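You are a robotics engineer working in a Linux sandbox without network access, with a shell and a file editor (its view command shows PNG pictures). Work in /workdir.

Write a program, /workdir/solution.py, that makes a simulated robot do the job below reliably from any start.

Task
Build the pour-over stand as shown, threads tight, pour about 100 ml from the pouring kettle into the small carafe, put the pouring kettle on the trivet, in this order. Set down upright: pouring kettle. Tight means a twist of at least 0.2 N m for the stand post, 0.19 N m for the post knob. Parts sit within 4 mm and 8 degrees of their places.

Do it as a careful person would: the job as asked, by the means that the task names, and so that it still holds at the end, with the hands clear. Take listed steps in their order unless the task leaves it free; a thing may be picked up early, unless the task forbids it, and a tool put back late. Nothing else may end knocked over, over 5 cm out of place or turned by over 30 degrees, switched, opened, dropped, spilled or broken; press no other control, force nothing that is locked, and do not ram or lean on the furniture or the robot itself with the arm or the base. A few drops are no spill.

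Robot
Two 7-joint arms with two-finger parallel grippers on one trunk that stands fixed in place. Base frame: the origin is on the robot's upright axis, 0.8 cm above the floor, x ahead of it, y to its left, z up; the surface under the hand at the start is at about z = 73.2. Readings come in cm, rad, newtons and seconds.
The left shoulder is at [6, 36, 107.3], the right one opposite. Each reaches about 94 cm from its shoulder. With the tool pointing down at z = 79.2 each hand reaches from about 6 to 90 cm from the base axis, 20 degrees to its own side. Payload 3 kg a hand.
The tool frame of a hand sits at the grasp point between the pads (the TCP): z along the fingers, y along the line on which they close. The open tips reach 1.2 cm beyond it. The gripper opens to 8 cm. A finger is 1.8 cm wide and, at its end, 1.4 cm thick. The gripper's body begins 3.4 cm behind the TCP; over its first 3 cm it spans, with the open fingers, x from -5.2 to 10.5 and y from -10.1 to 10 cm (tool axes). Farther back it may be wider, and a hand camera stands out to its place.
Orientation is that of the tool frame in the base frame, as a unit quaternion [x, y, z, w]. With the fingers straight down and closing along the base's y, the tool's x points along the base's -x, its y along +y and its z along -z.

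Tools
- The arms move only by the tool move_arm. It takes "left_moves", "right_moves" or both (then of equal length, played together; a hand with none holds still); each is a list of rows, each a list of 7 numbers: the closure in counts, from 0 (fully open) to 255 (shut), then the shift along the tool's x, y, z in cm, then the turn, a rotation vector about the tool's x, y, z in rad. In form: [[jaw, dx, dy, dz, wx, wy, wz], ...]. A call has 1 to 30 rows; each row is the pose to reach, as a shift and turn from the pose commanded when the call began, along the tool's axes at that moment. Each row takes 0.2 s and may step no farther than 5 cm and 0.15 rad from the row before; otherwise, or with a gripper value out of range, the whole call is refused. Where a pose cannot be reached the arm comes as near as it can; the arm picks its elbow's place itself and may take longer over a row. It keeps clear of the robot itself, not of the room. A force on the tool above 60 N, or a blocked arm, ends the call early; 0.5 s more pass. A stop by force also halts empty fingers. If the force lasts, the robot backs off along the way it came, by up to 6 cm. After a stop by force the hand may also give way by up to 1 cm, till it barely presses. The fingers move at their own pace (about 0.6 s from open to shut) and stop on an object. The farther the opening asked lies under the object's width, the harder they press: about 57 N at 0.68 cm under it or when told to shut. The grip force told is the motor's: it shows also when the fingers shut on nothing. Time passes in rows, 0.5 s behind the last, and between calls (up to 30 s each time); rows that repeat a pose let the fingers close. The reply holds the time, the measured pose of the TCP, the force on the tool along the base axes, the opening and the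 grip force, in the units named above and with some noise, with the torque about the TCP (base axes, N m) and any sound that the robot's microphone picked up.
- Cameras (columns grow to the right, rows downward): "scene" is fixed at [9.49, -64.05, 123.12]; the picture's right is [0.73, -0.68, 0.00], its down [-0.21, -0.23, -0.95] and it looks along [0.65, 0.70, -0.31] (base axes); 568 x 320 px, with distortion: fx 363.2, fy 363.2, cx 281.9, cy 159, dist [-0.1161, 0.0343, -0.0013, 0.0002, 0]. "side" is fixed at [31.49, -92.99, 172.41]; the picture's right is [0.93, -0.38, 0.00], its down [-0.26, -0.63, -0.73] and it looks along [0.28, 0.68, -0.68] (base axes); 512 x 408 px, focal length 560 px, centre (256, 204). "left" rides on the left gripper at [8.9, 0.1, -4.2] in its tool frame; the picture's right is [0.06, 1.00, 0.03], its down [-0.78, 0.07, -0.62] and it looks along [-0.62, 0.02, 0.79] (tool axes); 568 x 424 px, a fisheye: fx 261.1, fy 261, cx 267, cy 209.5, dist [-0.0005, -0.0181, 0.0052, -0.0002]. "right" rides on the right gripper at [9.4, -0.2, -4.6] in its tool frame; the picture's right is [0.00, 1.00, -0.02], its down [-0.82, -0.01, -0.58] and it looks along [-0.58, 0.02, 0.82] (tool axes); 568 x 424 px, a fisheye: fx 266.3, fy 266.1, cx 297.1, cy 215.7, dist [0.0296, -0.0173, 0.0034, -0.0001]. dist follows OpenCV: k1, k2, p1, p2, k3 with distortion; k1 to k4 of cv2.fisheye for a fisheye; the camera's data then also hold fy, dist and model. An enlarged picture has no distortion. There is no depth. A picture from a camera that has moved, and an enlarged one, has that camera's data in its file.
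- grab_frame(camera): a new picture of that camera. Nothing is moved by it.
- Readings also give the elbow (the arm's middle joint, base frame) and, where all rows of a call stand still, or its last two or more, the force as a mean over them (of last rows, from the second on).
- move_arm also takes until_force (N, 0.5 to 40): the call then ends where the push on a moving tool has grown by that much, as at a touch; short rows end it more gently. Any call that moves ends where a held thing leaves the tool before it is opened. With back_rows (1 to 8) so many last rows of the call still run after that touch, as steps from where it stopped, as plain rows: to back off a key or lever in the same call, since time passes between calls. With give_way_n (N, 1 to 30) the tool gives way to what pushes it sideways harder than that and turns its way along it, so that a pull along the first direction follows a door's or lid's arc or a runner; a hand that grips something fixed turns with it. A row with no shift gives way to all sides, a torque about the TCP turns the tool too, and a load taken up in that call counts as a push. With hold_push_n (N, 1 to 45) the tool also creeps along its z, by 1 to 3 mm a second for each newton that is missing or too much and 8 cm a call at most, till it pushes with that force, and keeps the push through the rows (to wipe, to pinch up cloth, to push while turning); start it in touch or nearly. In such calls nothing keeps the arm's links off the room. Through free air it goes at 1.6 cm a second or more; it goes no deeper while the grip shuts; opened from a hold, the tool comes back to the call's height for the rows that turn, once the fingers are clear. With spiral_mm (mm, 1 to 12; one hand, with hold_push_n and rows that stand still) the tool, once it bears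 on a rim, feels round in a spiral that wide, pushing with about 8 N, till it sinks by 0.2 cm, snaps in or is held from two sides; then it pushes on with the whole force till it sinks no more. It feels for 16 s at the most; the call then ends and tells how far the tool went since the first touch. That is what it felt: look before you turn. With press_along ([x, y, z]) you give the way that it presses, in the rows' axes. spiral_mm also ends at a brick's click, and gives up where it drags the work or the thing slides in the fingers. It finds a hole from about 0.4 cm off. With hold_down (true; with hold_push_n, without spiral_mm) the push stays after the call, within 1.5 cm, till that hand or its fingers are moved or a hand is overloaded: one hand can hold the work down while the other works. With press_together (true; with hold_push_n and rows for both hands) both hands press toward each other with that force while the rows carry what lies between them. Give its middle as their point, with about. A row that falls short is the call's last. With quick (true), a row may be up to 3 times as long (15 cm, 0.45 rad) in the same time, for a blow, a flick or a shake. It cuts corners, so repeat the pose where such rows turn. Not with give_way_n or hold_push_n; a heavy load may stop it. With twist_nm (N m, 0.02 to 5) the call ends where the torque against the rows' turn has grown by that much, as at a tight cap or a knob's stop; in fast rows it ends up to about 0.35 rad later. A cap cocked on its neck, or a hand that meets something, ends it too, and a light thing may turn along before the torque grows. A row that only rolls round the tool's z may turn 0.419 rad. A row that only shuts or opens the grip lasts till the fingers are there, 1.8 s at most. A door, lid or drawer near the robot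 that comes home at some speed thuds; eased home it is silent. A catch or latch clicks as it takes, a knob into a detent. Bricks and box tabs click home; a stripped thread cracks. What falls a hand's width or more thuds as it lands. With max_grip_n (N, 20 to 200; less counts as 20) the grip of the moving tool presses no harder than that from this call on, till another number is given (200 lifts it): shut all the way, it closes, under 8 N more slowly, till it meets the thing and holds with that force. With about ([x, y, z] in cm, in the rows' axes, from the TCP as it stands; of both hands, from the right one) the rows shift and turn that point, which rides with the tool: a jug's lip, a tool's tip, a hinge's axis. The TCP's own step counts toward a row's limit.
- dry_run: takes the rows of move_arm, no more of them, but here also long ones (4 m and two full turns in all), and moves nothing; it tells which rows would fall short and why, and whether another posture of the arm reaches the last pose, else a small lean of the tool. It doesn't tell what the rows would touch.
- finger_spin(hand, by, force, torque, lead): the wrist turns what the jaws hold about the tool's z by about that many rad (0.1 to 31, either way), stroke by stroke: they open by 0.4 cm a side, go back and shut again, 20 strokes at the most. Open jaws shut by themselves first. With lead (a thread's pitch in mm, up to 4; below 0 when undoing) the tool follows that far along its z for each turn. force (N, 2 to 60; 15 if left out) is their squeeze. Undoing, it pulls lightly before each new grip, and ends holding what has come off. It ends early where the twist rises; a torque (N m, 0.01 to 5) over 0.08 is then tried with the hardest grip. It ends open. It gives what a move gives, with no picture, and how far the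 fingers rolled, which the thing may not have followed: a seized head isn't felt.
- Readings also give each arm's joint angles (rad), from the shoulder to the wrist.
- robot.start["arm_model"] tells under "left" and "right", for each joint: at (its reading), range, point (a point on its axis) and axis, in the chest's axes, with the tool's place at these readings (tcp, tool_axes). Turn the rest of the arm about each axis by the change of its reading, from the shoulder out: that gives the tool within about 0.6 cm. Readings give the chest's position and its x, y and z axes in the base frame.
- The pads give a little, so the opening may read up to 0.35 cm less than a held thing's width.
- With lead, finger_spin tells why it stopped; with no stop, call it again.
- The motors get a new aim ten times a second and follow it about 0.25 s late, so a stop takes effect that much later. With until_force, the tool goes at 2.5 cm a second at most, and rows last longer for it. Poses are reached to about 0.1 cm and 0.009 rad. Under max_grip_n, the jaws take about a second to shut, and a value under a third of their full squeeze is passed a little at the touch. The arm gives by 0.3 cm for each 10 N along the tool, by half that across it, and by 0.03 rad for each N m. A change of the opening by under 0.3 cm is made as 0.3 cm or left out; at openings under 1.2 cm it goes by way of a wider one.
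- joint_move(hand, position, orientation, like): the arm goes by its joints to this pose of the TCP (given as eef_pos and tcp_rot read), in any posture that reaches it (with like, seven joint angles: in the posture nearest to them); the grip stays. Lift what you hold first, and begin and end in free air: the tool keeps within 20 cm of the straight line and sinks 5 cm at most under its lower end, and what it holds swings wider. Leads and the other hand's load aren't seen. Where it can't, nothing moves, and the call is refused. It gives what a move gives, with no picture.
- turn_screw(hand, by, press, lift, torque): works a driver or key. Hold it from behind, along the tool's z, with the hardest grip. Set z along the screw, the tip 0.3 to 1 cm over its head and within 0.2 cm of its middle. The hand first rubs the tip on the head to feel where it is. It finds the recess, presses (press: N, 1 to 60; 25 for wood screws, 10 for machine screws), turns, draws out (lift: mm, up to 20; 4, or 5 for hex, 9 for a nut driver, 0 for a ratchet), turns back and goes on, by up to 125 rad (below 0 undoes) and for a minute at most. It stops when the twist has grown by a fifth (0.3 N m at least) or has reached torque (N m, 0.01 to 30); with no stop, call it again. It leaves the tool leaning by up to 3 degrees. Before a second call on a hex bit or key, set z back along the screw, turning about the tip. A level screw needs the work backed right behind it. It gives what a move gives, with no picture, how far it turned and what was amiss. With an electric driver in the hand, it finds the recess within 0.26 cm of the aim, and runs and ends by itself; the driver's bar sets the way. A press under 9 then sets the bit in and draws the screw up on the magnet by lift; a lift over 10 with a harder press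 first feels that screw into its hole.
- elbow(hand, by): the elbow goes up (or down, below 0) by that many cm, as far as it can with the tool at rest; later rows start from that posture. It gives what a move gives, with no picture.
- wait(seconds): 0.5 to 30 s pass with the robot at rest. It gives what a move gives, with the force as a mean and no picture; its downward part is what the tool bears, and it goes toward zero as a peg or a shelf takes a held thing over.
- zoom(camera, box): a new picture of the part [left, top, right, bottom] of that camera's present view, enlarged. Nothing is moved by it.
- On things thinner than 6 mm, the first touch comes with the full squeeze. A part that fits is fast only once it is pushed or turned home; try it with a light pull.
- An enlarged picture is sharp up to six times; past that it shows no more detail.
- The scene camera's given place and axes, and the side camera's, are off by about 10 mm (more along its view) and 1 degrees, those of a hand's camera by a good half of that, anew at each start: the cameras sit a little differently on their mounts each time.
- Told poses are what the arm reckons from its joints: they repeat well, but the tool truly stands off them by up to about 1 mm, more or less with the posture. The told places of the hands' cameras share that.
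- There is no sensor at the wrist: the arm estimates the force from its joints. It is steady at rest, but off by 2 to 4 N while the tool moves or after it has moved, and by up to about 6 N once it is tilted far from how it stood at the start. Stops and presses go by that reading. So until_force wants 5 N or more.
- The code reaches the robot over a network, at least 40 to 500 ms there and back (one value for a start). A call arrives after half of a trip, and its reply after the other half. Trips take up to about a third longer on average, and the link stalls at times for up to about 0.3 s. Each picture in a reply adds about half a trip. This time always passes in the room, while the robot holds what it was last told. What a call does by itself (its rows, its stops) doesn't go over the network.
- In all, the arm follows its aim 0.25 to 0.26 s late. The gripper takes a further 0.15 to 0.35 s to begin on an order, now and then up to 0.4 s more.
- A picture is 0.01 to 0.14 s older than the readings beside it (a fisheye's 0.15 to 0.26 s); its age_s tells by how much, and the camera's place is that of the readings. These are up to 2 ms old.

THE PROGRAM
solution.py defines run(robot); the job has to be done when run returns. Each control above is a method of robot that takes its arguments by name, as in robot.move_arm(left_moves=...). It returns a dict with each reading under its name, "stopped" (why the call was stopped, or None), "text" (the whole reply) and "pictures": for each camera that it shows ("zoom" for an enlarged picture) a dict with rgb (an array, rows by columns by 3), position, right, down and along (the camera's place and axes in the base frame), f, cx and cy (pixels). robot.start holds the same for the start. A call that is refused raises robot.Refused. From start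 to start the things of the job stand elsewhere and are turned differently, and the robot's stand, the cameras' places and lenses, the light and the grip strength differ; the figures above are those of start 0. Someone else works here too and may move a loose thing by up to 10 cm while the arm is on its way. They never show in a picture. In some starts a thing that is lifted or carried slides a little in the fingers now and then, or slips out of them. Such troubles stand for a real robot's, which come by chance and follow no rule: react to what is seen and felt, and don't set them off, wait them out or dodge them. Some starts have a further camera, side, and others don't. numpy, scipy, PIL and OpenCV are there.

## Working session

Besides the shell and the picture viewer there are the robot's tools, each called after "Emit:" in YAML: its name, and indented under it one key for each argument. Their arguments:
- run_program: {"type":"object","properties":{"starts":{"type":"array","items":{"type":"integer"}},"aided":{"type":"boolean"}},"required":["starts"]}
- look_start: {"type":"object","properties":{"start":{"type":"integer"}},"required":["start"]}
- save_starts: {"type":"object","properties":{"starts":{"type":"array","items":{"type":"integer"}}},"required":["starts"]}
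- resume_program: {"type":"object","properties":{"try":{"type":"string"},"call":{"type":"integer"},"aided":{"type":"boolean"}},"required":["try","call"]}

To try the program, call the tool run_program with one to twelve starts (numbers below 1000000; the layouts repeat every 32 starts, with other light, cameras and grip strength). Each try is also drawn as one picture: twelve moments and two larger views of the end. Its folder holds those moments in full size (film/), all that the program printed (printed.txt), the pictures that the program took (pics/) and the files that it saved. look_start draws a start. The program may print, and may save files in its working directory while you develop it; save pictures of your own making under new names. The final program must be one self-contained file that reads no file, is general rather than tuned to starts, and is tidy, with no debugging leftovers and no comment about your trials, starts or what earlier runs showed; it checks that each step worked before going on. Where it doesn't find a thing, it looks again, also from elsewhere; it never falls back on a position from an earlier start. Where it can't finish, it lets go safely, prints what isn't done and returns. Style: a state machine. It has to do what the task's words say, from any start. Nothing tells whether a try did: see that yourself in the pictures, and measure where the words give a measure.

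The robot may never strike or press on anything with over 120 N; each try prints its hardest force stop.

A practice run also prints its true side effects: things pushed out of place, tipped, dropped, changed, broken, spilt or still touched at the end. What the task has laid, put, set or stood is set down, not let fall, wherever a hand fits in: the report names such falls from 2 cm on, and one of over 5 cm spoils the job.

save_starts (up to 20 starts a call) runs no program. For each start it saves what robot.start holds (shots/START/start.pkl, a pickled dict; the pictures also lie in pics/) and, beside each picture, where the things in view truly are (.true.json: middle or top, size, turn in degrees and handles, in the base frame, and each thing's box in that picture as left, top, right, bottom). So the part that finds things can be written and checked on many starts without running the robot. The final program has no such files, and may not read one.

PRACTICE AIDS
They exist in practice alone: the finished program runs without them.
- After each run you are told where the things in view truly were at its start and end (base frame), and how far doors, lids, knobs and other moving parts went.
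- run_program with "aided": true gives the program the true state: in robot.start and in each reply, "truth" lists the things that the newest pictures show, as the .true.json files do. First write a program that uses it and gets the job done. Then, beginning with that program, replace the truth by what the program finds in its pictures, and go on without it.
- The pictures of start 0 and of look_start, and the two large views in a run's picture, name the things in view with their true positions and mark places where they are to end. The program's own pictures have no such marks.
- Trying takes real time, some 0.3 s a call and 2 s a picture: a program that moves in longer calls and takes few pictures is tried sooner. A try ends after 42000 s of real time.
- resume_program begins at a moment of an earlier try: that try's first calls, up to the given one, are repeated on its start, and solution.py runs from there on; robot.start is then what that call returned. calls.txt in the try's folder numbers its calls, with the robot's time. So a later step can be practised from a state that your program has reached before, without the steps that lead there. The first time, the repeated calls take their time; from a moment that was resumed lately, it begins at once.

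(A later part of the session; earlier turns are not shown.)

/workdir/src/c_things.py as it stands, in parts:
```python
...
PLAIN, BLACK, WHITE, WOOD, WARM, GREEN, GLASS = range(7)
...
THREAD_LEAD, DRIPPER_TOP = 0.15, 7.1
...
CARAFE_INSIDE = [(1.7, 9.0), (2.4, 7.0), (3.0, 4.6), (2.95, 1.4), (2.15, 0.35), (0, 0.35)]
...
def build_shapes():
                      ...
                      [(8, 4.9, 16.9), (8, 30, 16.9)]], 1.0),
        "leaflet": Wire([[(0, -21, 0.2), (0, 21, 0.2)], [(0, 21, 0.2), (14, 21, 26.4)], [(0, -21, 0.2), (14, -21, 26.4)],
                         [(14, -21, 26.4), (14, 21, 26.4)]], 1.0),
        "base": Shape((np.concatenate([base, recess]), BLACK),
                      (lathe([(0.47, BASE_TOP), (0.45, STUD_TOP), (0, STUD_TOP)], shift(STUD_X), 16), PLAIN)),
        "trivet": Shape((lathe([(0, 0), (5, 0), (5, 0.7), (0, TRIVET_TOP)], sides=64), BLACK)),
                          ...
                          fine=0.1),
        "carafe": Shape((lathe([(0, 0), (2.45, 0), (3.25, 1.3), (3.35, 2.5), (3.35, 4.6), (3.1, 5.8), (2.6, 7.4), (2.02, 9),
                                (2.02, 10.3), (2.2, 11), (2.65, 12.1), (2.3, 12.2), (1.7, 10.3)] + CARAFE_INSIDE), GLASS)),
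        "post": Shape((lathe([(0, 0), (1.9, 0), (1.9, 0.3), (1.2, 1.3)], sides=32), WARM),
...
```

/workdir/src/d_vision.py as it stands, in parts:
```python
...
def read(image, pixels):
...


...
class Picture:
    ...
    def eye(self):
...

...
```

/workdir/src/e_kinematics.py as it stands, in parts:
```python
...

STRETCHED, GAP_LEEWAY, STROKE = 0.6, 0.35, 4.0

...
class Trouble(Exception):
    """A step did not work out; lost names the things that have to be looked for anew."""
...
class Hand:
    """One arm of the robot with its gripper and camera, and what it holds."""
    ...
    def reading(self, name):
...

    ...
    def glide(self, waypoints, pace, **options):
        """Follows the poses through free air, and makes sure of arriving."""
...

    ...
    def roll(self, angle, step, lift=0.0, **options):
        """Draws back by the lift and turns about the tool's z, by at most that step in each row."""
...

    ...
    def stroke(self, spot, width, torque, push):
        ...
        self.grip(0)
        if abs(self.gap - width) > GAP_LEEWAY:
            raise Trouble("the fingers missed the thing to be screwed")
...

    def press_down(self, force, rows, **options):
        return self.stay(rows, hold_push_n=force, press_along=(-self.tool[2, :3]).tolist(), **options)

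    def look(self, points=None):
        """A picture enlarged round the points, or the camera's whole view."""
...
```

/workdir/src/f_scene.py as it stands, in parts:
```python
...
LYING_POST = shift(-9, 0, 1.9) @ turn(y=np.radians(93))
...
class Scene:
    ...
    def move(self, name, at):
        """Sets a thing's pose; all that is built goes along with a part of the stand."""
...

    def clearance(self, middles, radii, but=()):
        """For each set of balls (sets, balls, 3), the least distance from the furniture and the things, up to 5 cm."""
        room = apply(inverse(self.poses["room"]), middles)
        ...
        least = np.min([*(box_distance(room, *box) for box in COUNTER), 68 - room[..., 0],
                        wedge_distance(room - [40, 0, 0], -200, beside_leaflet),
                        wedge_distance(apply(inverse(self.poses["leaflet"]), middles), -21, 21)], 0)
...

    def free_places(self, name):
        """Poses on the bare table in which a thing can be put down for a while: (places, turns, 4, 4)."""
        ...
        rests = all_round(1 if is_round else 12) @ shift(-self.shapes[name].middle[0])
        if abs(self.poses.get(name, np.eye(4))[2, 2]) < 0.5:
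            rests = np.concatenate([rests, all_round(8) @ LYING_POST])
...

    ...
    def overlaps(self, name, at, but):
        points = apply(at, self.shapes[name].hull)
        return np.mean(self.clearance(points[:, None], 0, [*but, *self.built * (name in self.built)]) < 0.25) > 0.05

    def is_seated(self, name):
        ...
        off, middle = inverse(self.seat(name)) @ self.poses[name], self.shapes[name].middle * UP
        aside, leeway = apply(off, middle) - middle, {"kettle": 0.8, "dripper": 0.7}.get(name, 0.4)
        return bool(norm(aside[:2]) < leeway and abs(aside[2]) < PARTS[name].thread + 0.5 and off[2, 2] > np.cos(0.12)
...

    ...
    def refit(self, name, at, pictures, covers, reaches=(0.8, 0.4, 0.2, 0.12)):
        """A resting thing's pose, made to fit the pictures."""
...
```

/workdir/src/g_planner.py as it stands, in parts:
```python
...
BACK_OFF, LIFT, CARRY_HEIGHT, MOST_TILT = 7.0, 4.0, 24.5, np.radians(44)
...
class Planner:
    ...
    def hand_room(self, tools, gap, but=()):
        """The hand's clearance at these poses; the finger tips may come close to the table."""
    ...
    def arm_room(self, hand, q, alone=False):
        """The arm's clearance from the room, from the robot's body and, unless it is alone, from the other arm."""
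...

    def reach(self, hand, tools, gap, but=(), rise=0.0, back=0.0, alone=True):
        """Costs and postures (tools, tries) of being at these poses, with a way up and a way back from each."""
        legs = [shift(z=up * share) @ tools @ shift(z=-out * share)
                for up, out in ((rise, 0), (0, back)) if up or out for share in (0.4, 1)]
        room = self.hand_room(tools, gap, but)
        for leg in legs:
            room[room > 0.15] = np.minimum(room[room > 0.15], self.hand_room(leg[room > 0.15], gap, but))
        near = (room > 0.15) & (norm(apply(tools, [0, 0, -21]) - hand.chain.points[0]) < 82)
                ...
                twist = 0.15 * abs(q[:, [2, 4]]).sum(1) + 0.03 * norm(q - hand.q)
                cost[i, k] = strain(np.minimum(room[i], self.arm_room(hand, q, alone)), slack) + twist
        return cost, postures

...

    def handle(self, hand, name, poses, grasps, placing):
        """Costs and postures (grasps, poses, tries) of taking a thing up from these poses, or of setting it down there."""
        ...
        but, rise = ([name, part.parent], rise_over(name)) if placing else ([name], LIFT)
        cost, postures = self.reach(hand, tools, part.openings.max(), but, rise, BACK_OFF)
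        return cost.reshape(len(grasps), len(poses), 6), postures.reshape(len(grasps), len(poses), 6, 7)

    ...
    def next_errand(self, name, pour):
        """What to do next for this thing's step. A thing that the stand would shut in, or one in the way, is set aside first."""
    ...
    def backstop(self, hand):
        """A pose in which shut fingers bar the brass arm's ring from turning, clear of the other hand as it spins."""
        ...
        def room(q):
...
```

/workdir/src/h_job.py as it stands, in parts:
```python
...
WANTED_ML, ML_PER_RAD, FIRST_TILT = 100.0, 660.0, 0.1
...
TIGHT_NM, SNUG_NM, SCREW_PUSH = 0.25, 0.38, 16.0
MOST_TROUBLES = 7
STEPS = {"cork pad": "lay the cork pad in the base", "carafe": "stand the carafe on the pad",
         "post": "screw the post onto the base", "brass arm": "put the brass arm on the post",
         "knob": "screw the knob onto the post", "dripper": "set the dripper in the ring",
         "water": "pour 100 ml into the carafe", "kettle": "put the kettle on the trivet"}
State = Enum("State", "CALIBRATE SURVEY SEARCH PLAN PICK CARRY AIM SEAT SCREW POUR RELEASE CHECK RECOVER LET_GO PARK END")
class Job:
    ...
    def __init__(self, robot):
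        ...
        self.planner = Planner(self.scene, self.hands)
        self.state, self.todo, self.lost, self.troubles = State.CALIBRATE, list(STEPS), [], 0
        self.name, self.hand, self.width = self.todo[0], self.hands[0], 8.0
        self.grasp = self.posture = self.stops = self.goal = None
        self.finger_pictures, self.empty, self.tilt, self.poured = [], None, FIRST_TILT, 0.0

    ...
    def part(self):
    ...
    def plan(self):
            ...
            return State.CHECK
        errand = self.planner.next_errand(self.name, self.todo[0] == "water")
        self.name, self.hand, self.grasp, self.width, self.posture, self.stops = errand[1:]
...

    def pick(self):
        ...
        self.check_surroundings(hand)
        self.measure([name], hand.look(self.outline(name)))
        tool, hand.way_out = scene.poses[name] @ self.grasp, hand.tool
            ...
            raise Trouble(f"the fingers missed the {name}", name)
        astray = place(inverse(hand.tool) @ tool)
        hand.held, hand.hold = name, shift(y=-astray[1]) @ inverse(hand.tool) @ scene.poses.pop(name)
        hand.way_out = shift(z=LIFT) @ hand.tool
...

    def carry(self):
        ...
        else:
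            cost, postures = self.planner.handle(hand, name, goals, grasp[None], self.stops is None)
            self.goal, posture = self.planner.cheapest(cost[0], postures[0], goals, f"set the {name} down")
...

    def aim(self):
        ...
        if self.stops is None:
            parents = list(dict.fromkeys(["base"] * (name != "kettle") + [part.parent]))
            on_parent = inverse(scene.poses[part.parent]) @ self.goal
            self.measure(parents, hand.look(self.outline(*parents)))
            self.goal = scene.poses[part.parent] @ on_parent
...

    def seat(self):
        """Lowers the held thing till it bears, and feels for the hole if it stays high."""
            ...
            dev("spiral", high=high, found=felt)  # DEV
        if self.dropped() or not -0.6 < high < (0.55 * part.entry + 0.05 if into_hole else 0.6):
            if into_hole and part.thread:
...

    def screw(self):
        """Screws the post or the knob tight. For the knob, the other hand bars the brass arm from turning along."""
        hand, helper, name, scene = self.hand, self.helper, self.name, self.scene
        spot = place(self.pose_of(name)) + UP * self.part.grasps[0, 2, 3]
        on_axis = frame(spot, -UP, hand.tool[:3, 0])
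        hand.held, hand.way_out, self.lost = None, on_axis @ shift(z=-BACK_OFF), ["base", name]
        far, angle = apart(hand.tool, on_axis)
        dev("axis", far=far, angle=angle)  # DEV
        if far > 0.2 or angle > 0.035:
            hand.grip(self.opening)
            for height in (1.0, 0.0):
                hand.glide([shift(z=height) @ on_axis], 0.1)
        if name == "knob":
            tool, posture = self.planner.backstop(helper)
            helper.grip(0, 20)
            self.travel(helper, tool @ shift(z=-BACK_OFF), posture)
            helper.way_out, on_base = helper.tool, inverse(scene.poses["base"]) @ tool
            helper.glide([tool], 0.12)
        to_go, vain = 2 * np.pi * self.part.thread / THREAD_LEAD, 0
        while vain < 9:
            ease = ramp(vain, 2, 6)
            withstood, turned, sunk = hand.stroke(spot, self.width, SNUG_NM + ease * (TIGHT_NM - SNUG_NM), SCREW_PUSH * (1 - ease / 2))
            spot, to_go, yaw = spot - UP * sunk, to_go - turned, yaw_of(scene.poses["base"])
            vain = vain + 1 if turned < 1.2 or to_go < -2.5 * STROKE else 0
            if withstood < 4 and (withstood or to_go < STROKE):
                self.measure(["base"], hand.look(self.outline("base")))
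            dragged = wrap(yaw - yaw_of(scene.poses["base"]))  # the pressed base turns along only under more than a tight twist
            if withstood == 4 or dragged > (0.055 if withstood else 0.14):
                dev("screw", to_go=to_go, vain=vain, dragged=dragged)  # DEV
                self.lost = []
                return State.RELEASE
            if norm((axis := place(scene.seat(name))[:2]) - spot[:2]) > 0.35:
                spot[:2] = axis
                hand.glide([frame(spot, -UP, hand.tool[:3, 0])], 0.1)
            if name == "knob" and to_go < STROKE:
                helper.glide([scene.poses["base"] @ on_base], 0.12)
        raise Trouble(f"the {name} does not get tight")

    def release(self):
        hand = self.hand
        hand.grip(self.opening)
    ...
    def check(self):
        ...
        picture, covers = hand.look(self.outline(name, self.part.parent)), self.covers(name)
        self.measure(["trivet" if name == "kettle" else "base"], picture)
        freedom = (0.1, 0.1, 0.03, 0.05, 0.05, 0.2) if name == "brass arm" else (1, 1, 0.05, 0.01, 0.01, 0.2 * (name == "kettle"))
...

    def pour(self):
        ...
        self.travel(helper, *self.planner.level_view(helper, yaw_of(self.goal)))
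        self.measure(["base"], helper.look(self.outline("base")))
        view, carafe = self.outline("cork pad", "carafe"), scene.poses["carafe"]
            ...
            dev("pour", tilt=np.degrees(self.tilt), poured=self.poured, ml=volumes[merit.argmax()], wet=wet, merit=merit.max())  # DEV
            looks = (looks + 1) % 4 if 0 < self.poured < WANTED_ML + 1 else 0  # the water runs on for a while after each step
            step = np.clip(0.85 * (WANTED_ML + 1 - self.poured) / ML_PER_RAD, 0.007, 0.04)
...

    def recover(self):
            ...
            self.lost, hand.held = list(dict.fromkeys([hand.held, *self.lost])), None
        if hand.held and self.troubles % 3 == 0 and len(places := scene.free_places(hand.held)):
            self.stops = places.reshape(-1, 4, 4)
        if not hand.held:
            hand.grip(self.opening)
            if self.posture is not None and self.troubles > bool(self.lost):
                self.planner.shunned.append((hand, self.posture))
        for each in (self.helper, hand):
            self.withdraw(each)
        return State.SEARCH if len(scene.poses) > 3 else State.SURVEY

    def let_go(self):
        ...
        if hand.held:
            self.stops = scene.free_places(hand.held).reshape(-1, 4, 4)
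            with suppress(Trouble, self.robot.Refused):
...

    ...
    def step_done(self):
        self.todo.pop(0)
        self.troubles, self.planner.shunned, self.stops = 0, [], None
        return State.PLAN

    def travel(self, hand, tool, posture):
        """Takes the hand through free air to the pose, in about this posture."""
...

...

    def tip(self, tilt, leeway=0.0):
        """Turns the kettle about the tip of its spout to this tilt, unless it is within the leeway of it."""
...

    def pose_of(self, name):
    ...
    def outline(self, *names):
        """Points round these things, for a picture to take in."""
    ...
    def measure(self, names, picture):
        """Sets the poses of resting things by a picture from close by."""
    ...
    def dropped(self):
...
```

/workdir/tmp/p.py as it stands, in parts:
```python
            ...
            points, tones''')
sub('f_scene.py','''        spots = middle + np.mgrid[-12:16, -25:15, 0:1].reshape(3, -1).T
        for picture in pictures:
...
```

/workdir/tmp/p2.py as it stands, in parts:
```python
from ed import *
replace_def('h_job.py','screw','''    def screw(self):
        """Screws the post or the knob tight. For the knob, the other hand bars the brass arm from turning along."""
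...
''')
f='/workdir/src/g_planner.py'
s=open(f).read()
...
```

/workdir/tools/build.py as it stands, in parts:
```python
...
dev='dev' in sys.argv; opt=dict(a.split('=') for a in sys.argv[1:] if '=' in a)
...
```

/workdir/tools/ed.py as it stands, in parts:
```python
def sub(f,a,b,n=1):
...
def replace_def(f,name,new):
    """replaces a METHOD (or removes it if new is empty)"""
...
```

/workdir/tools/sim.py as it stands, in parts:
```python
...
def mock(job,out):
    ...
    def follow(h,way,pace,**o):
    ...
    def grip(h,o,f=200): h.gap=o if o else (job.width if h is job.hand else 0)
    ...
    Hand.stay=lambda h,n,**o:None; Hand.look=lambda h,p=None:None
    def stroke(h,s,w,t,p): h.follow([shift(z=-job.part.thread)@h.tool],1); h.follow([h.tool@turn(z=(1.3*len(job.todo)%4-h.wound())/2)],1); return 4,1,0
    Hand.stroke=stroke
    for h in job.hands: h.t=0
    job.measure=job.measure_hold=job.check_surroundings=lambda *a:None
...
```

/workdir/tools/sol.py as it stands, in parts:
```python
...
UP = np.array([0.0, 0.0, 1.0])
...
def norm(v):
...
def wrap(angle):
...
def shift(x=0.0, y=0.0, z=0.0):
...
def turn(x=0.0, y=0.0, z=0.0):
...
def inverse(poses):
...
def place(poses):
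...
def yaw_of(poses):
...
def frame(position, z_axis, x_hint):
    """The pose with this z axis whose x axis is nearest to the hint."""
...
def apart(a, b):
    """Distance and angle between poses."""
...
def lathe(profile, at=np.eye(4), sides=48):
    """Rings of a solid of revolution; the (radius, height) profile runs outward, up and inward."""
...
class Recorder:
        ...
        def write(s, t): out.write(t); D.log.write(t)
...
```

```bash
cd /workdir && cat > /tmp/ed2.py <<'E'
from ed import *
s=open('/workdir/src/e_kinematics.py').read()
s=s[:s.index('    def stroke(')]+s[s.index('    def press_down('):]
s=s.replace('STRETCHED, GAP_LEEWAY, STROKE = 0.6, 0.35, 4.0','STRETCHED, STROKE = 0.6, 4.0')
open('/workdir/src/e_kinematics.py','w').write(s)
sub('h_job.py','> GAP_LEEWAY','> 0.35')
replace_def('h_job.py','screw','''    def screw(self):
        """Screws the post or the knob tight. For the knob, the other hand bars the brass arm from turning along."""
        hand, helper, name, scene = self.hand, self.helper, self.name, self.scene
        spot = place(self.pose_of(name)) + UP * self.part.grasps[0, 2, 3]
        on_axis = frame(spot, -UP, hand.tool[:3, 0])
        hand.held, hand.way_out, self.lost = None, on_axis @ shift(z=-BACK_OFF), ["base", name]
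        far, angle = apart(hand.tool, on_axis)
        dev("axis", far=far, angle=angle)  # DEV
        if far > 0.2 or angle > 0.035:
            hand.grip(self.opening)
            for height in (1.0, 0.0):
                hand.glide([shift(z=height) @ on_axis], 0.1)
        self.measure(hand, "base")
        if name == "knob":
            tool, posture = self.planner.backstop(helper)
            helper.grip(0, 20)
            self.travel(helper, tool @ shift(z=-BACK_OFF), posture)
            helper.way_out, on_base = helper.tool, inverse(scene.poses["base"]) @ tool
        to_go, vain, tight = 2 * np.pi * self.part.thread / THREAD_LEAD, 0, False
        while not tight:
            if vain > 8:
                raise Trouble(f"the {name} does not get tight")
            if name == "knob" and apart(helper.tool, scene.poses["base"] @ on_base)[0] > 0.12:
                helper.glide([scene.poses["base"] @ on_base], 0.12)
            hand.grip(0)
            if self.dropped():
                raise Trouble(f"the fingers missed the {name}")
            torque, push = np.interp(vain, [2, 6], [SNUG_NM, TIGHT_NM]), np.interp(vain, [2, 6], [16, 8])
            wound, top = hand.wound(), hand.tool[2, 3]
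            tight = self.stroke(torque, push, to_go < 1.5 * STROKE)
            turned = max(hand.wound() - wound, 0)
            dev("stroke", turned=turned, dz=top - hand.tool[2, 3], off=place(hand.tool) - spot, force=hand.reading("force"), gap=hand.gap)  # DEV
            to_go, vain = to_go - turned, vain + 1 if turned < 1.2 or to_go < -2 * STROKE else 0
            spot[2] -= np.clip(top - hand.tool[2, 3], 0, turned * THREAD_LEAD / (2 * np.pi))
            if norm((axis := place(scene.seat(name))[:2]) - spot[:2]) > 0.35:
                spot[:2] = axis
            hand.grip(self.width + 2)
            hand.roll(0 if tight else -hand.wound(), 0.4, 0.08 * push)  # the push has left the arm's aim below the hand
            hand.glide([frame(spot, -UP, hand.tool[:3, 0])], 0.2)
        dev("screw", to_go=to_go, vain=vain)  # DEV
        self.lost = []
        return State.RELEASE
''')
sub('h_job.py','''    def tip(self, tilt''','''    def stroke(self, torque, push, near_end):
        """Turns what the fingers hold clockwise, with a push that keeps the base from turning along. It is tight if it
        withstands the torque four times running, or if it drags the pressed base round, which takes more than a tight twist."""
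        hand, scene = self.hand, self.scene
        yaw = yaw_of(scene.poses["base"])
        for angle, step, twist in [(np.clip(STROKE - hand.wound(), 0.1, STROKE), 0.16, min(torque, 0.32)),
                                   (0.2, 0.03, torque), (0.13, 0.02, torque), (0.13, 0.02, torque)]:
            withstood = "torque" in (hand.roll(angle, step, hold_push_n=push, twist_nm=twist) or "")
            self.measure(hand, "base")
            dragged = wrap(yaw - yaw_of(scene.poses["base"])) > (0.06 if withstood and near_end else 0.14)
            dev("twist", withstood=withstood, drag=np.degrees(wrap(yaw - yaw_of(scene.poses["base"]))))  # DEV
            if dragged or not withstood:
                return dragged
        return True

    def tip(self, tilt''')
replace_def('h_job.py','measure','''    def measure(self, hand, *names, picture=None):
        """Sets the poses of resting things by a picture from close by."""
        scene, picture = self.scene, picture or hand.look(self.outline(*names))
        for name in names:
            covers = self.covers(name)
            poses = [scene.refit(name, scene.poses[name], [picture], covers, wide + (0.8, 0.4, 0.2, 0.12)) for wide in ((), (2, 1.2))]
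            near, far = (scene.likeness(name, at, [picture], covers) for at in poses)
            if near is not None:
                at, likeness = (poses[1], far) if far and far > max(near + 0.08, 1) else (poses[0], near)
                dev("measure", name=name, at=at, by=place(at) - place(scene.poses[name]), like=likeness, wide=likeness != near or None)  # DEV
                if likeness < (0.9 if name in ("base", "post", "brass arm") else 0.7) - 0.04 * self.troubles:
                    raise Trouble(f"the {name} is not where it was", "base" if name in scene.built else name)
                scene.move(name, at)
''')
sub('h_job.py','self.measure([name], hand.look(self.outline(name)))','self.measure(hand, name)')
sub('h_job.py','self.measure(parents, hand.look(self.outline(*parents)))','self.measure(hand, *parents)')
sub('h_job.py','parents = list(dict.fromkeys(["base"] * (name != "kettle") + [part.parent]))','parents = dict.fromkeys(["base"] * (name != "kettle") + [part.parent])')
sub('h_job.py','self.measure(["trivet" if name == "kettle" else "base"], picture)','self.measure(hand, "trivet" if name == "kettle" else "base", picture=picture)')
sub('h_job.py','self.measure(["base"], helper.look(self.outline("base")))','self.measure(helper, "base")')
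sub('h_job.py','if 0 < self.poured < WANTED_ML + 1 else 0','if 0 < self.poured < WANTED_ML + 18 else 0')
sub('h_job.py','(0.55 * part.entry + 0.05 if into_hole else 0.6)','(0.55 * part.entry + (0.05 if part.thread else 0.3) if into_hole else 0.6)')
# put back / cap on errands / daring
sub('h_job.py','self.grasp = self.posture = self.stops = self.goal = None','self.grasp = self.posture = self.stops = self.goal = self.origin = None')
sub('h_job.py','self.state, self.todo, self.lost, self.troubles = State.CALIBRATE, list(STEPS), [], 0','self.state, self.todo, self.lost, self.troubles, self.errands = State.CALIBRATE, list(STEPS), [], 0, 0')
sub('h_job.py','''        errand = self.planner.next_errand(''','''        self.errands += 1
        if self.errands > MOST_ERRANDS:
            raise Trouble(f"moving things about does not bring the {self.name} to its place")
        errand = self.planner.next_errand(''')
sub('h_job.py','MOST_TROUBLES = 7','MOST_TROUBLES, MOST_ERRANDS = 7, 16')
sub('h_job.py','self.troubles, self.planner.shunned, self.stops = 0, [], None','self.troubles, self.errands, self.planner.shunned, self.stops = 0, 0, [], None')
sub('h_job.py','''        astray = place(inverse(hand.tool) @ tool)
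        hand.held, hand.hold = name, shift(y=-astray[1]) @ inverse(hand.tool) @ scene.poses.pop(name)''','''        astray, self.origin = place(inverse(hand.tool) @ tool), scene.poses.pop(name)
        hand.held, hand.hold = name, shift(y=-astray[1]) @ inverse(hand.tool) @ self.origin''')
sub('h_job.py','''        if hand.held and self.troubles % 3 == 0 and len(places := scene.free_places(hand.held)):
            self.stops = places.reshape(-1, 4, 4)
        if not hand.held:
            hand.grip(self.opening)
            if self.posture is not None and self.troubles > bool(self.lost):
                self.planner.shunned.append((hand, self.posture))
''','''        if not hand.held:
            hand.grip(self.opening)
        elif self.troubles % 3 == 0:
            self.stops = self.resting_places()
        if self.posture is not None and self.troubles > bool(self.lost) + 2 * bool(hand.held):
            self.planner.shunned.append((hand, self.posture))
''')
sub('h_job.py','self.stops = scene.free_places(hand.held).reshape(-1, 4, 4)','self.stops = self.resting_places()')
sub('h_job.py','''    def travel(self''','''    def resting_places(self):
        """Where the held thing may be put down: on the bare table, or where it lay."""
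        places = self.scene.free_places(self.hand.held).reshape(-1, 4, 4)
        lay_loose = self.origin[2, 3] < self.scene.table + 0.5 or abs(self.origin[2, 2]) < 0.5
        return np.concatenate([places, [self.origin]]) if lay_loose or not len(places) else places

    def travel(self''')
sub('h_job.py','self.planner.handle(hand, name, goals, grasp[None], self.stops is None)','self.planner.handle(hand, name, goals, grasp[None], self.stops is None, leeway=0.45)')
sub('g_planner.py','def handle(self, hand, name, poses, grasps, placing):','def handle(self, hand, name, poses, grasps, placing, leeway=0.0):')
sub('g_planner.py','but, rise, BACK_OFF)\n','but, rise, BACK_OFF, leeway=leeway)\n')
sub('g_planner.py','''back=0.0, alone=True):
        """Costs and postures (tools, tries) of being at these poses, with a way up and a way back from each."""''','''back=0.0, alone=True, leeway=0.0):
        """Costs and postures (tools, tries) of being at these poses, with a way up and a way back from each.
        The leeway is how much of the margin round the arm and hand may be used up."""''')
sub('g_planner.py','''        room = self.hand_room(tools, gap, but)
        for leg in legs:
            room[room > 0.15] = np.minimum(room[room > 0.15], self.hand_room(leg[room > 0.15], gap, but))''','''        room = np.full(len(tools), np.inf)
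        for leg in [tools, *legs]:
            room[room > 0.15] = np.minimum(room[room > 0.15], self.hand_room(leg[room > 0.15], gap, but) + leeway)''')
sub('g_planner.py','self.arm_room(hand, q, alone)), slack) + twist','self.arm_room(hand, q, alone) + leeway), slack) + twist')
sub('f_scene.py','if abs(self.poses.get(name, np.eye(4))[2, 2]) < 0.5:','if name == "post" and abs(self.poses.get(name, LYING_POST)[2, 2]) < 0.5:')
sub('f_scene.py','''    def clearance(self, middles, radii, but=()):
        """For each set of balls (sets, balls, 3), the least distance from the furniture and the things, up to 5 cm."""''','''    def clearance(self, middles, radii, but=(), depth=40):
        """For each set of balls (sets, balls, 3), the least distance from the furniture and the things, up to 5 cm.
        Beside the leaflet, the table counts as free to this depth."""''')
sub('f_scene.py','room - [40, 0, 0]','room - [depth, 0, 0]')
sub('f_scene.py','[*but, *self.built * (name in self.built)]) < 0.25','[*but, *self.built * (name in self.built)], 68) < 0.25')
sub('f_scene.py','{"kettle": 0.8, "dripper": 0.7}','{"kettle": 0.8, "dripper": 0.7, "carafe": 0.55}')
sub('c_things.py','''lathe([(0, 0), (2.45, 0), (3.25, 1.3), (3.35, 2.5), (3.35, 4.6), (3.1, 5.8), (2.6, 7.4), (2.02, 9),
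                                (2.02, 10.3), (2.2, 11), (2.65, 12.1), (2.3, 12.2), (1.7, 10.3)] + CARAFE_INSIDE), GLASS)),''','''lathe([(0, 0), (2.5, 0), (3.28, 1.3), (3.33, 2.5), (3.34, 4.6), (3.0, 5.8), (2.47, 7.4), (2.02, 9),
                                (2.03, 10.3), (2.22, 11), (2.45, 11.85), (2.61, 11.89), (2.68, 12.08), (2.61, 12.22),
                                (2.47, 12.28), (2.33, 12.22), (2.3, 12.04), (1.73, 10.3)] + CARAFE_INSIDE), GLASS)),''')
E
PYTHONPATH=tools python /tmp/ed2.py && python tools/build.py dev && python - <<'E'
s=open('tools/sim.py').read()
a=s.index("    def stroke(h,"); b=s.index("    for h in job.hands: h.t=0")
s=s[:a]+'''    def stroke(t,p,n): h=job.hand; h.follow([h.tool@turn(z=(1.3*len(job.todo)%4-h.wound())/2)],1); return True
    job.stroke=stroke; Hand.roll=lambda *a:None; Hand.reading=lambda h,n:h.reply.get(f"{h.side}_{n}")
'''+s[b:]
open('tools/sim.py','w').write(s)
E
cd tools; python sim.py 5 6; cd ..
```

```text
1971 lines
5 cork:L2.1 cara:L1.9 drip:Rv6.7 post:Lv11.3 post:L1.7 bras:L1.7 knob:L2.1 stop3.1 drip:R1.8 kett:R2.8 view2.8 | swing 142 cpu 28
6 cork:R2.2 cara:L2.2 post:Lv14.1 post:L1.7 bras:L2.1 knob:Lv7.8 knob:L2.3 stop3.3 drip:L1.7 kett:R3.7 view3.7 | swing 123 cpu 20
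```

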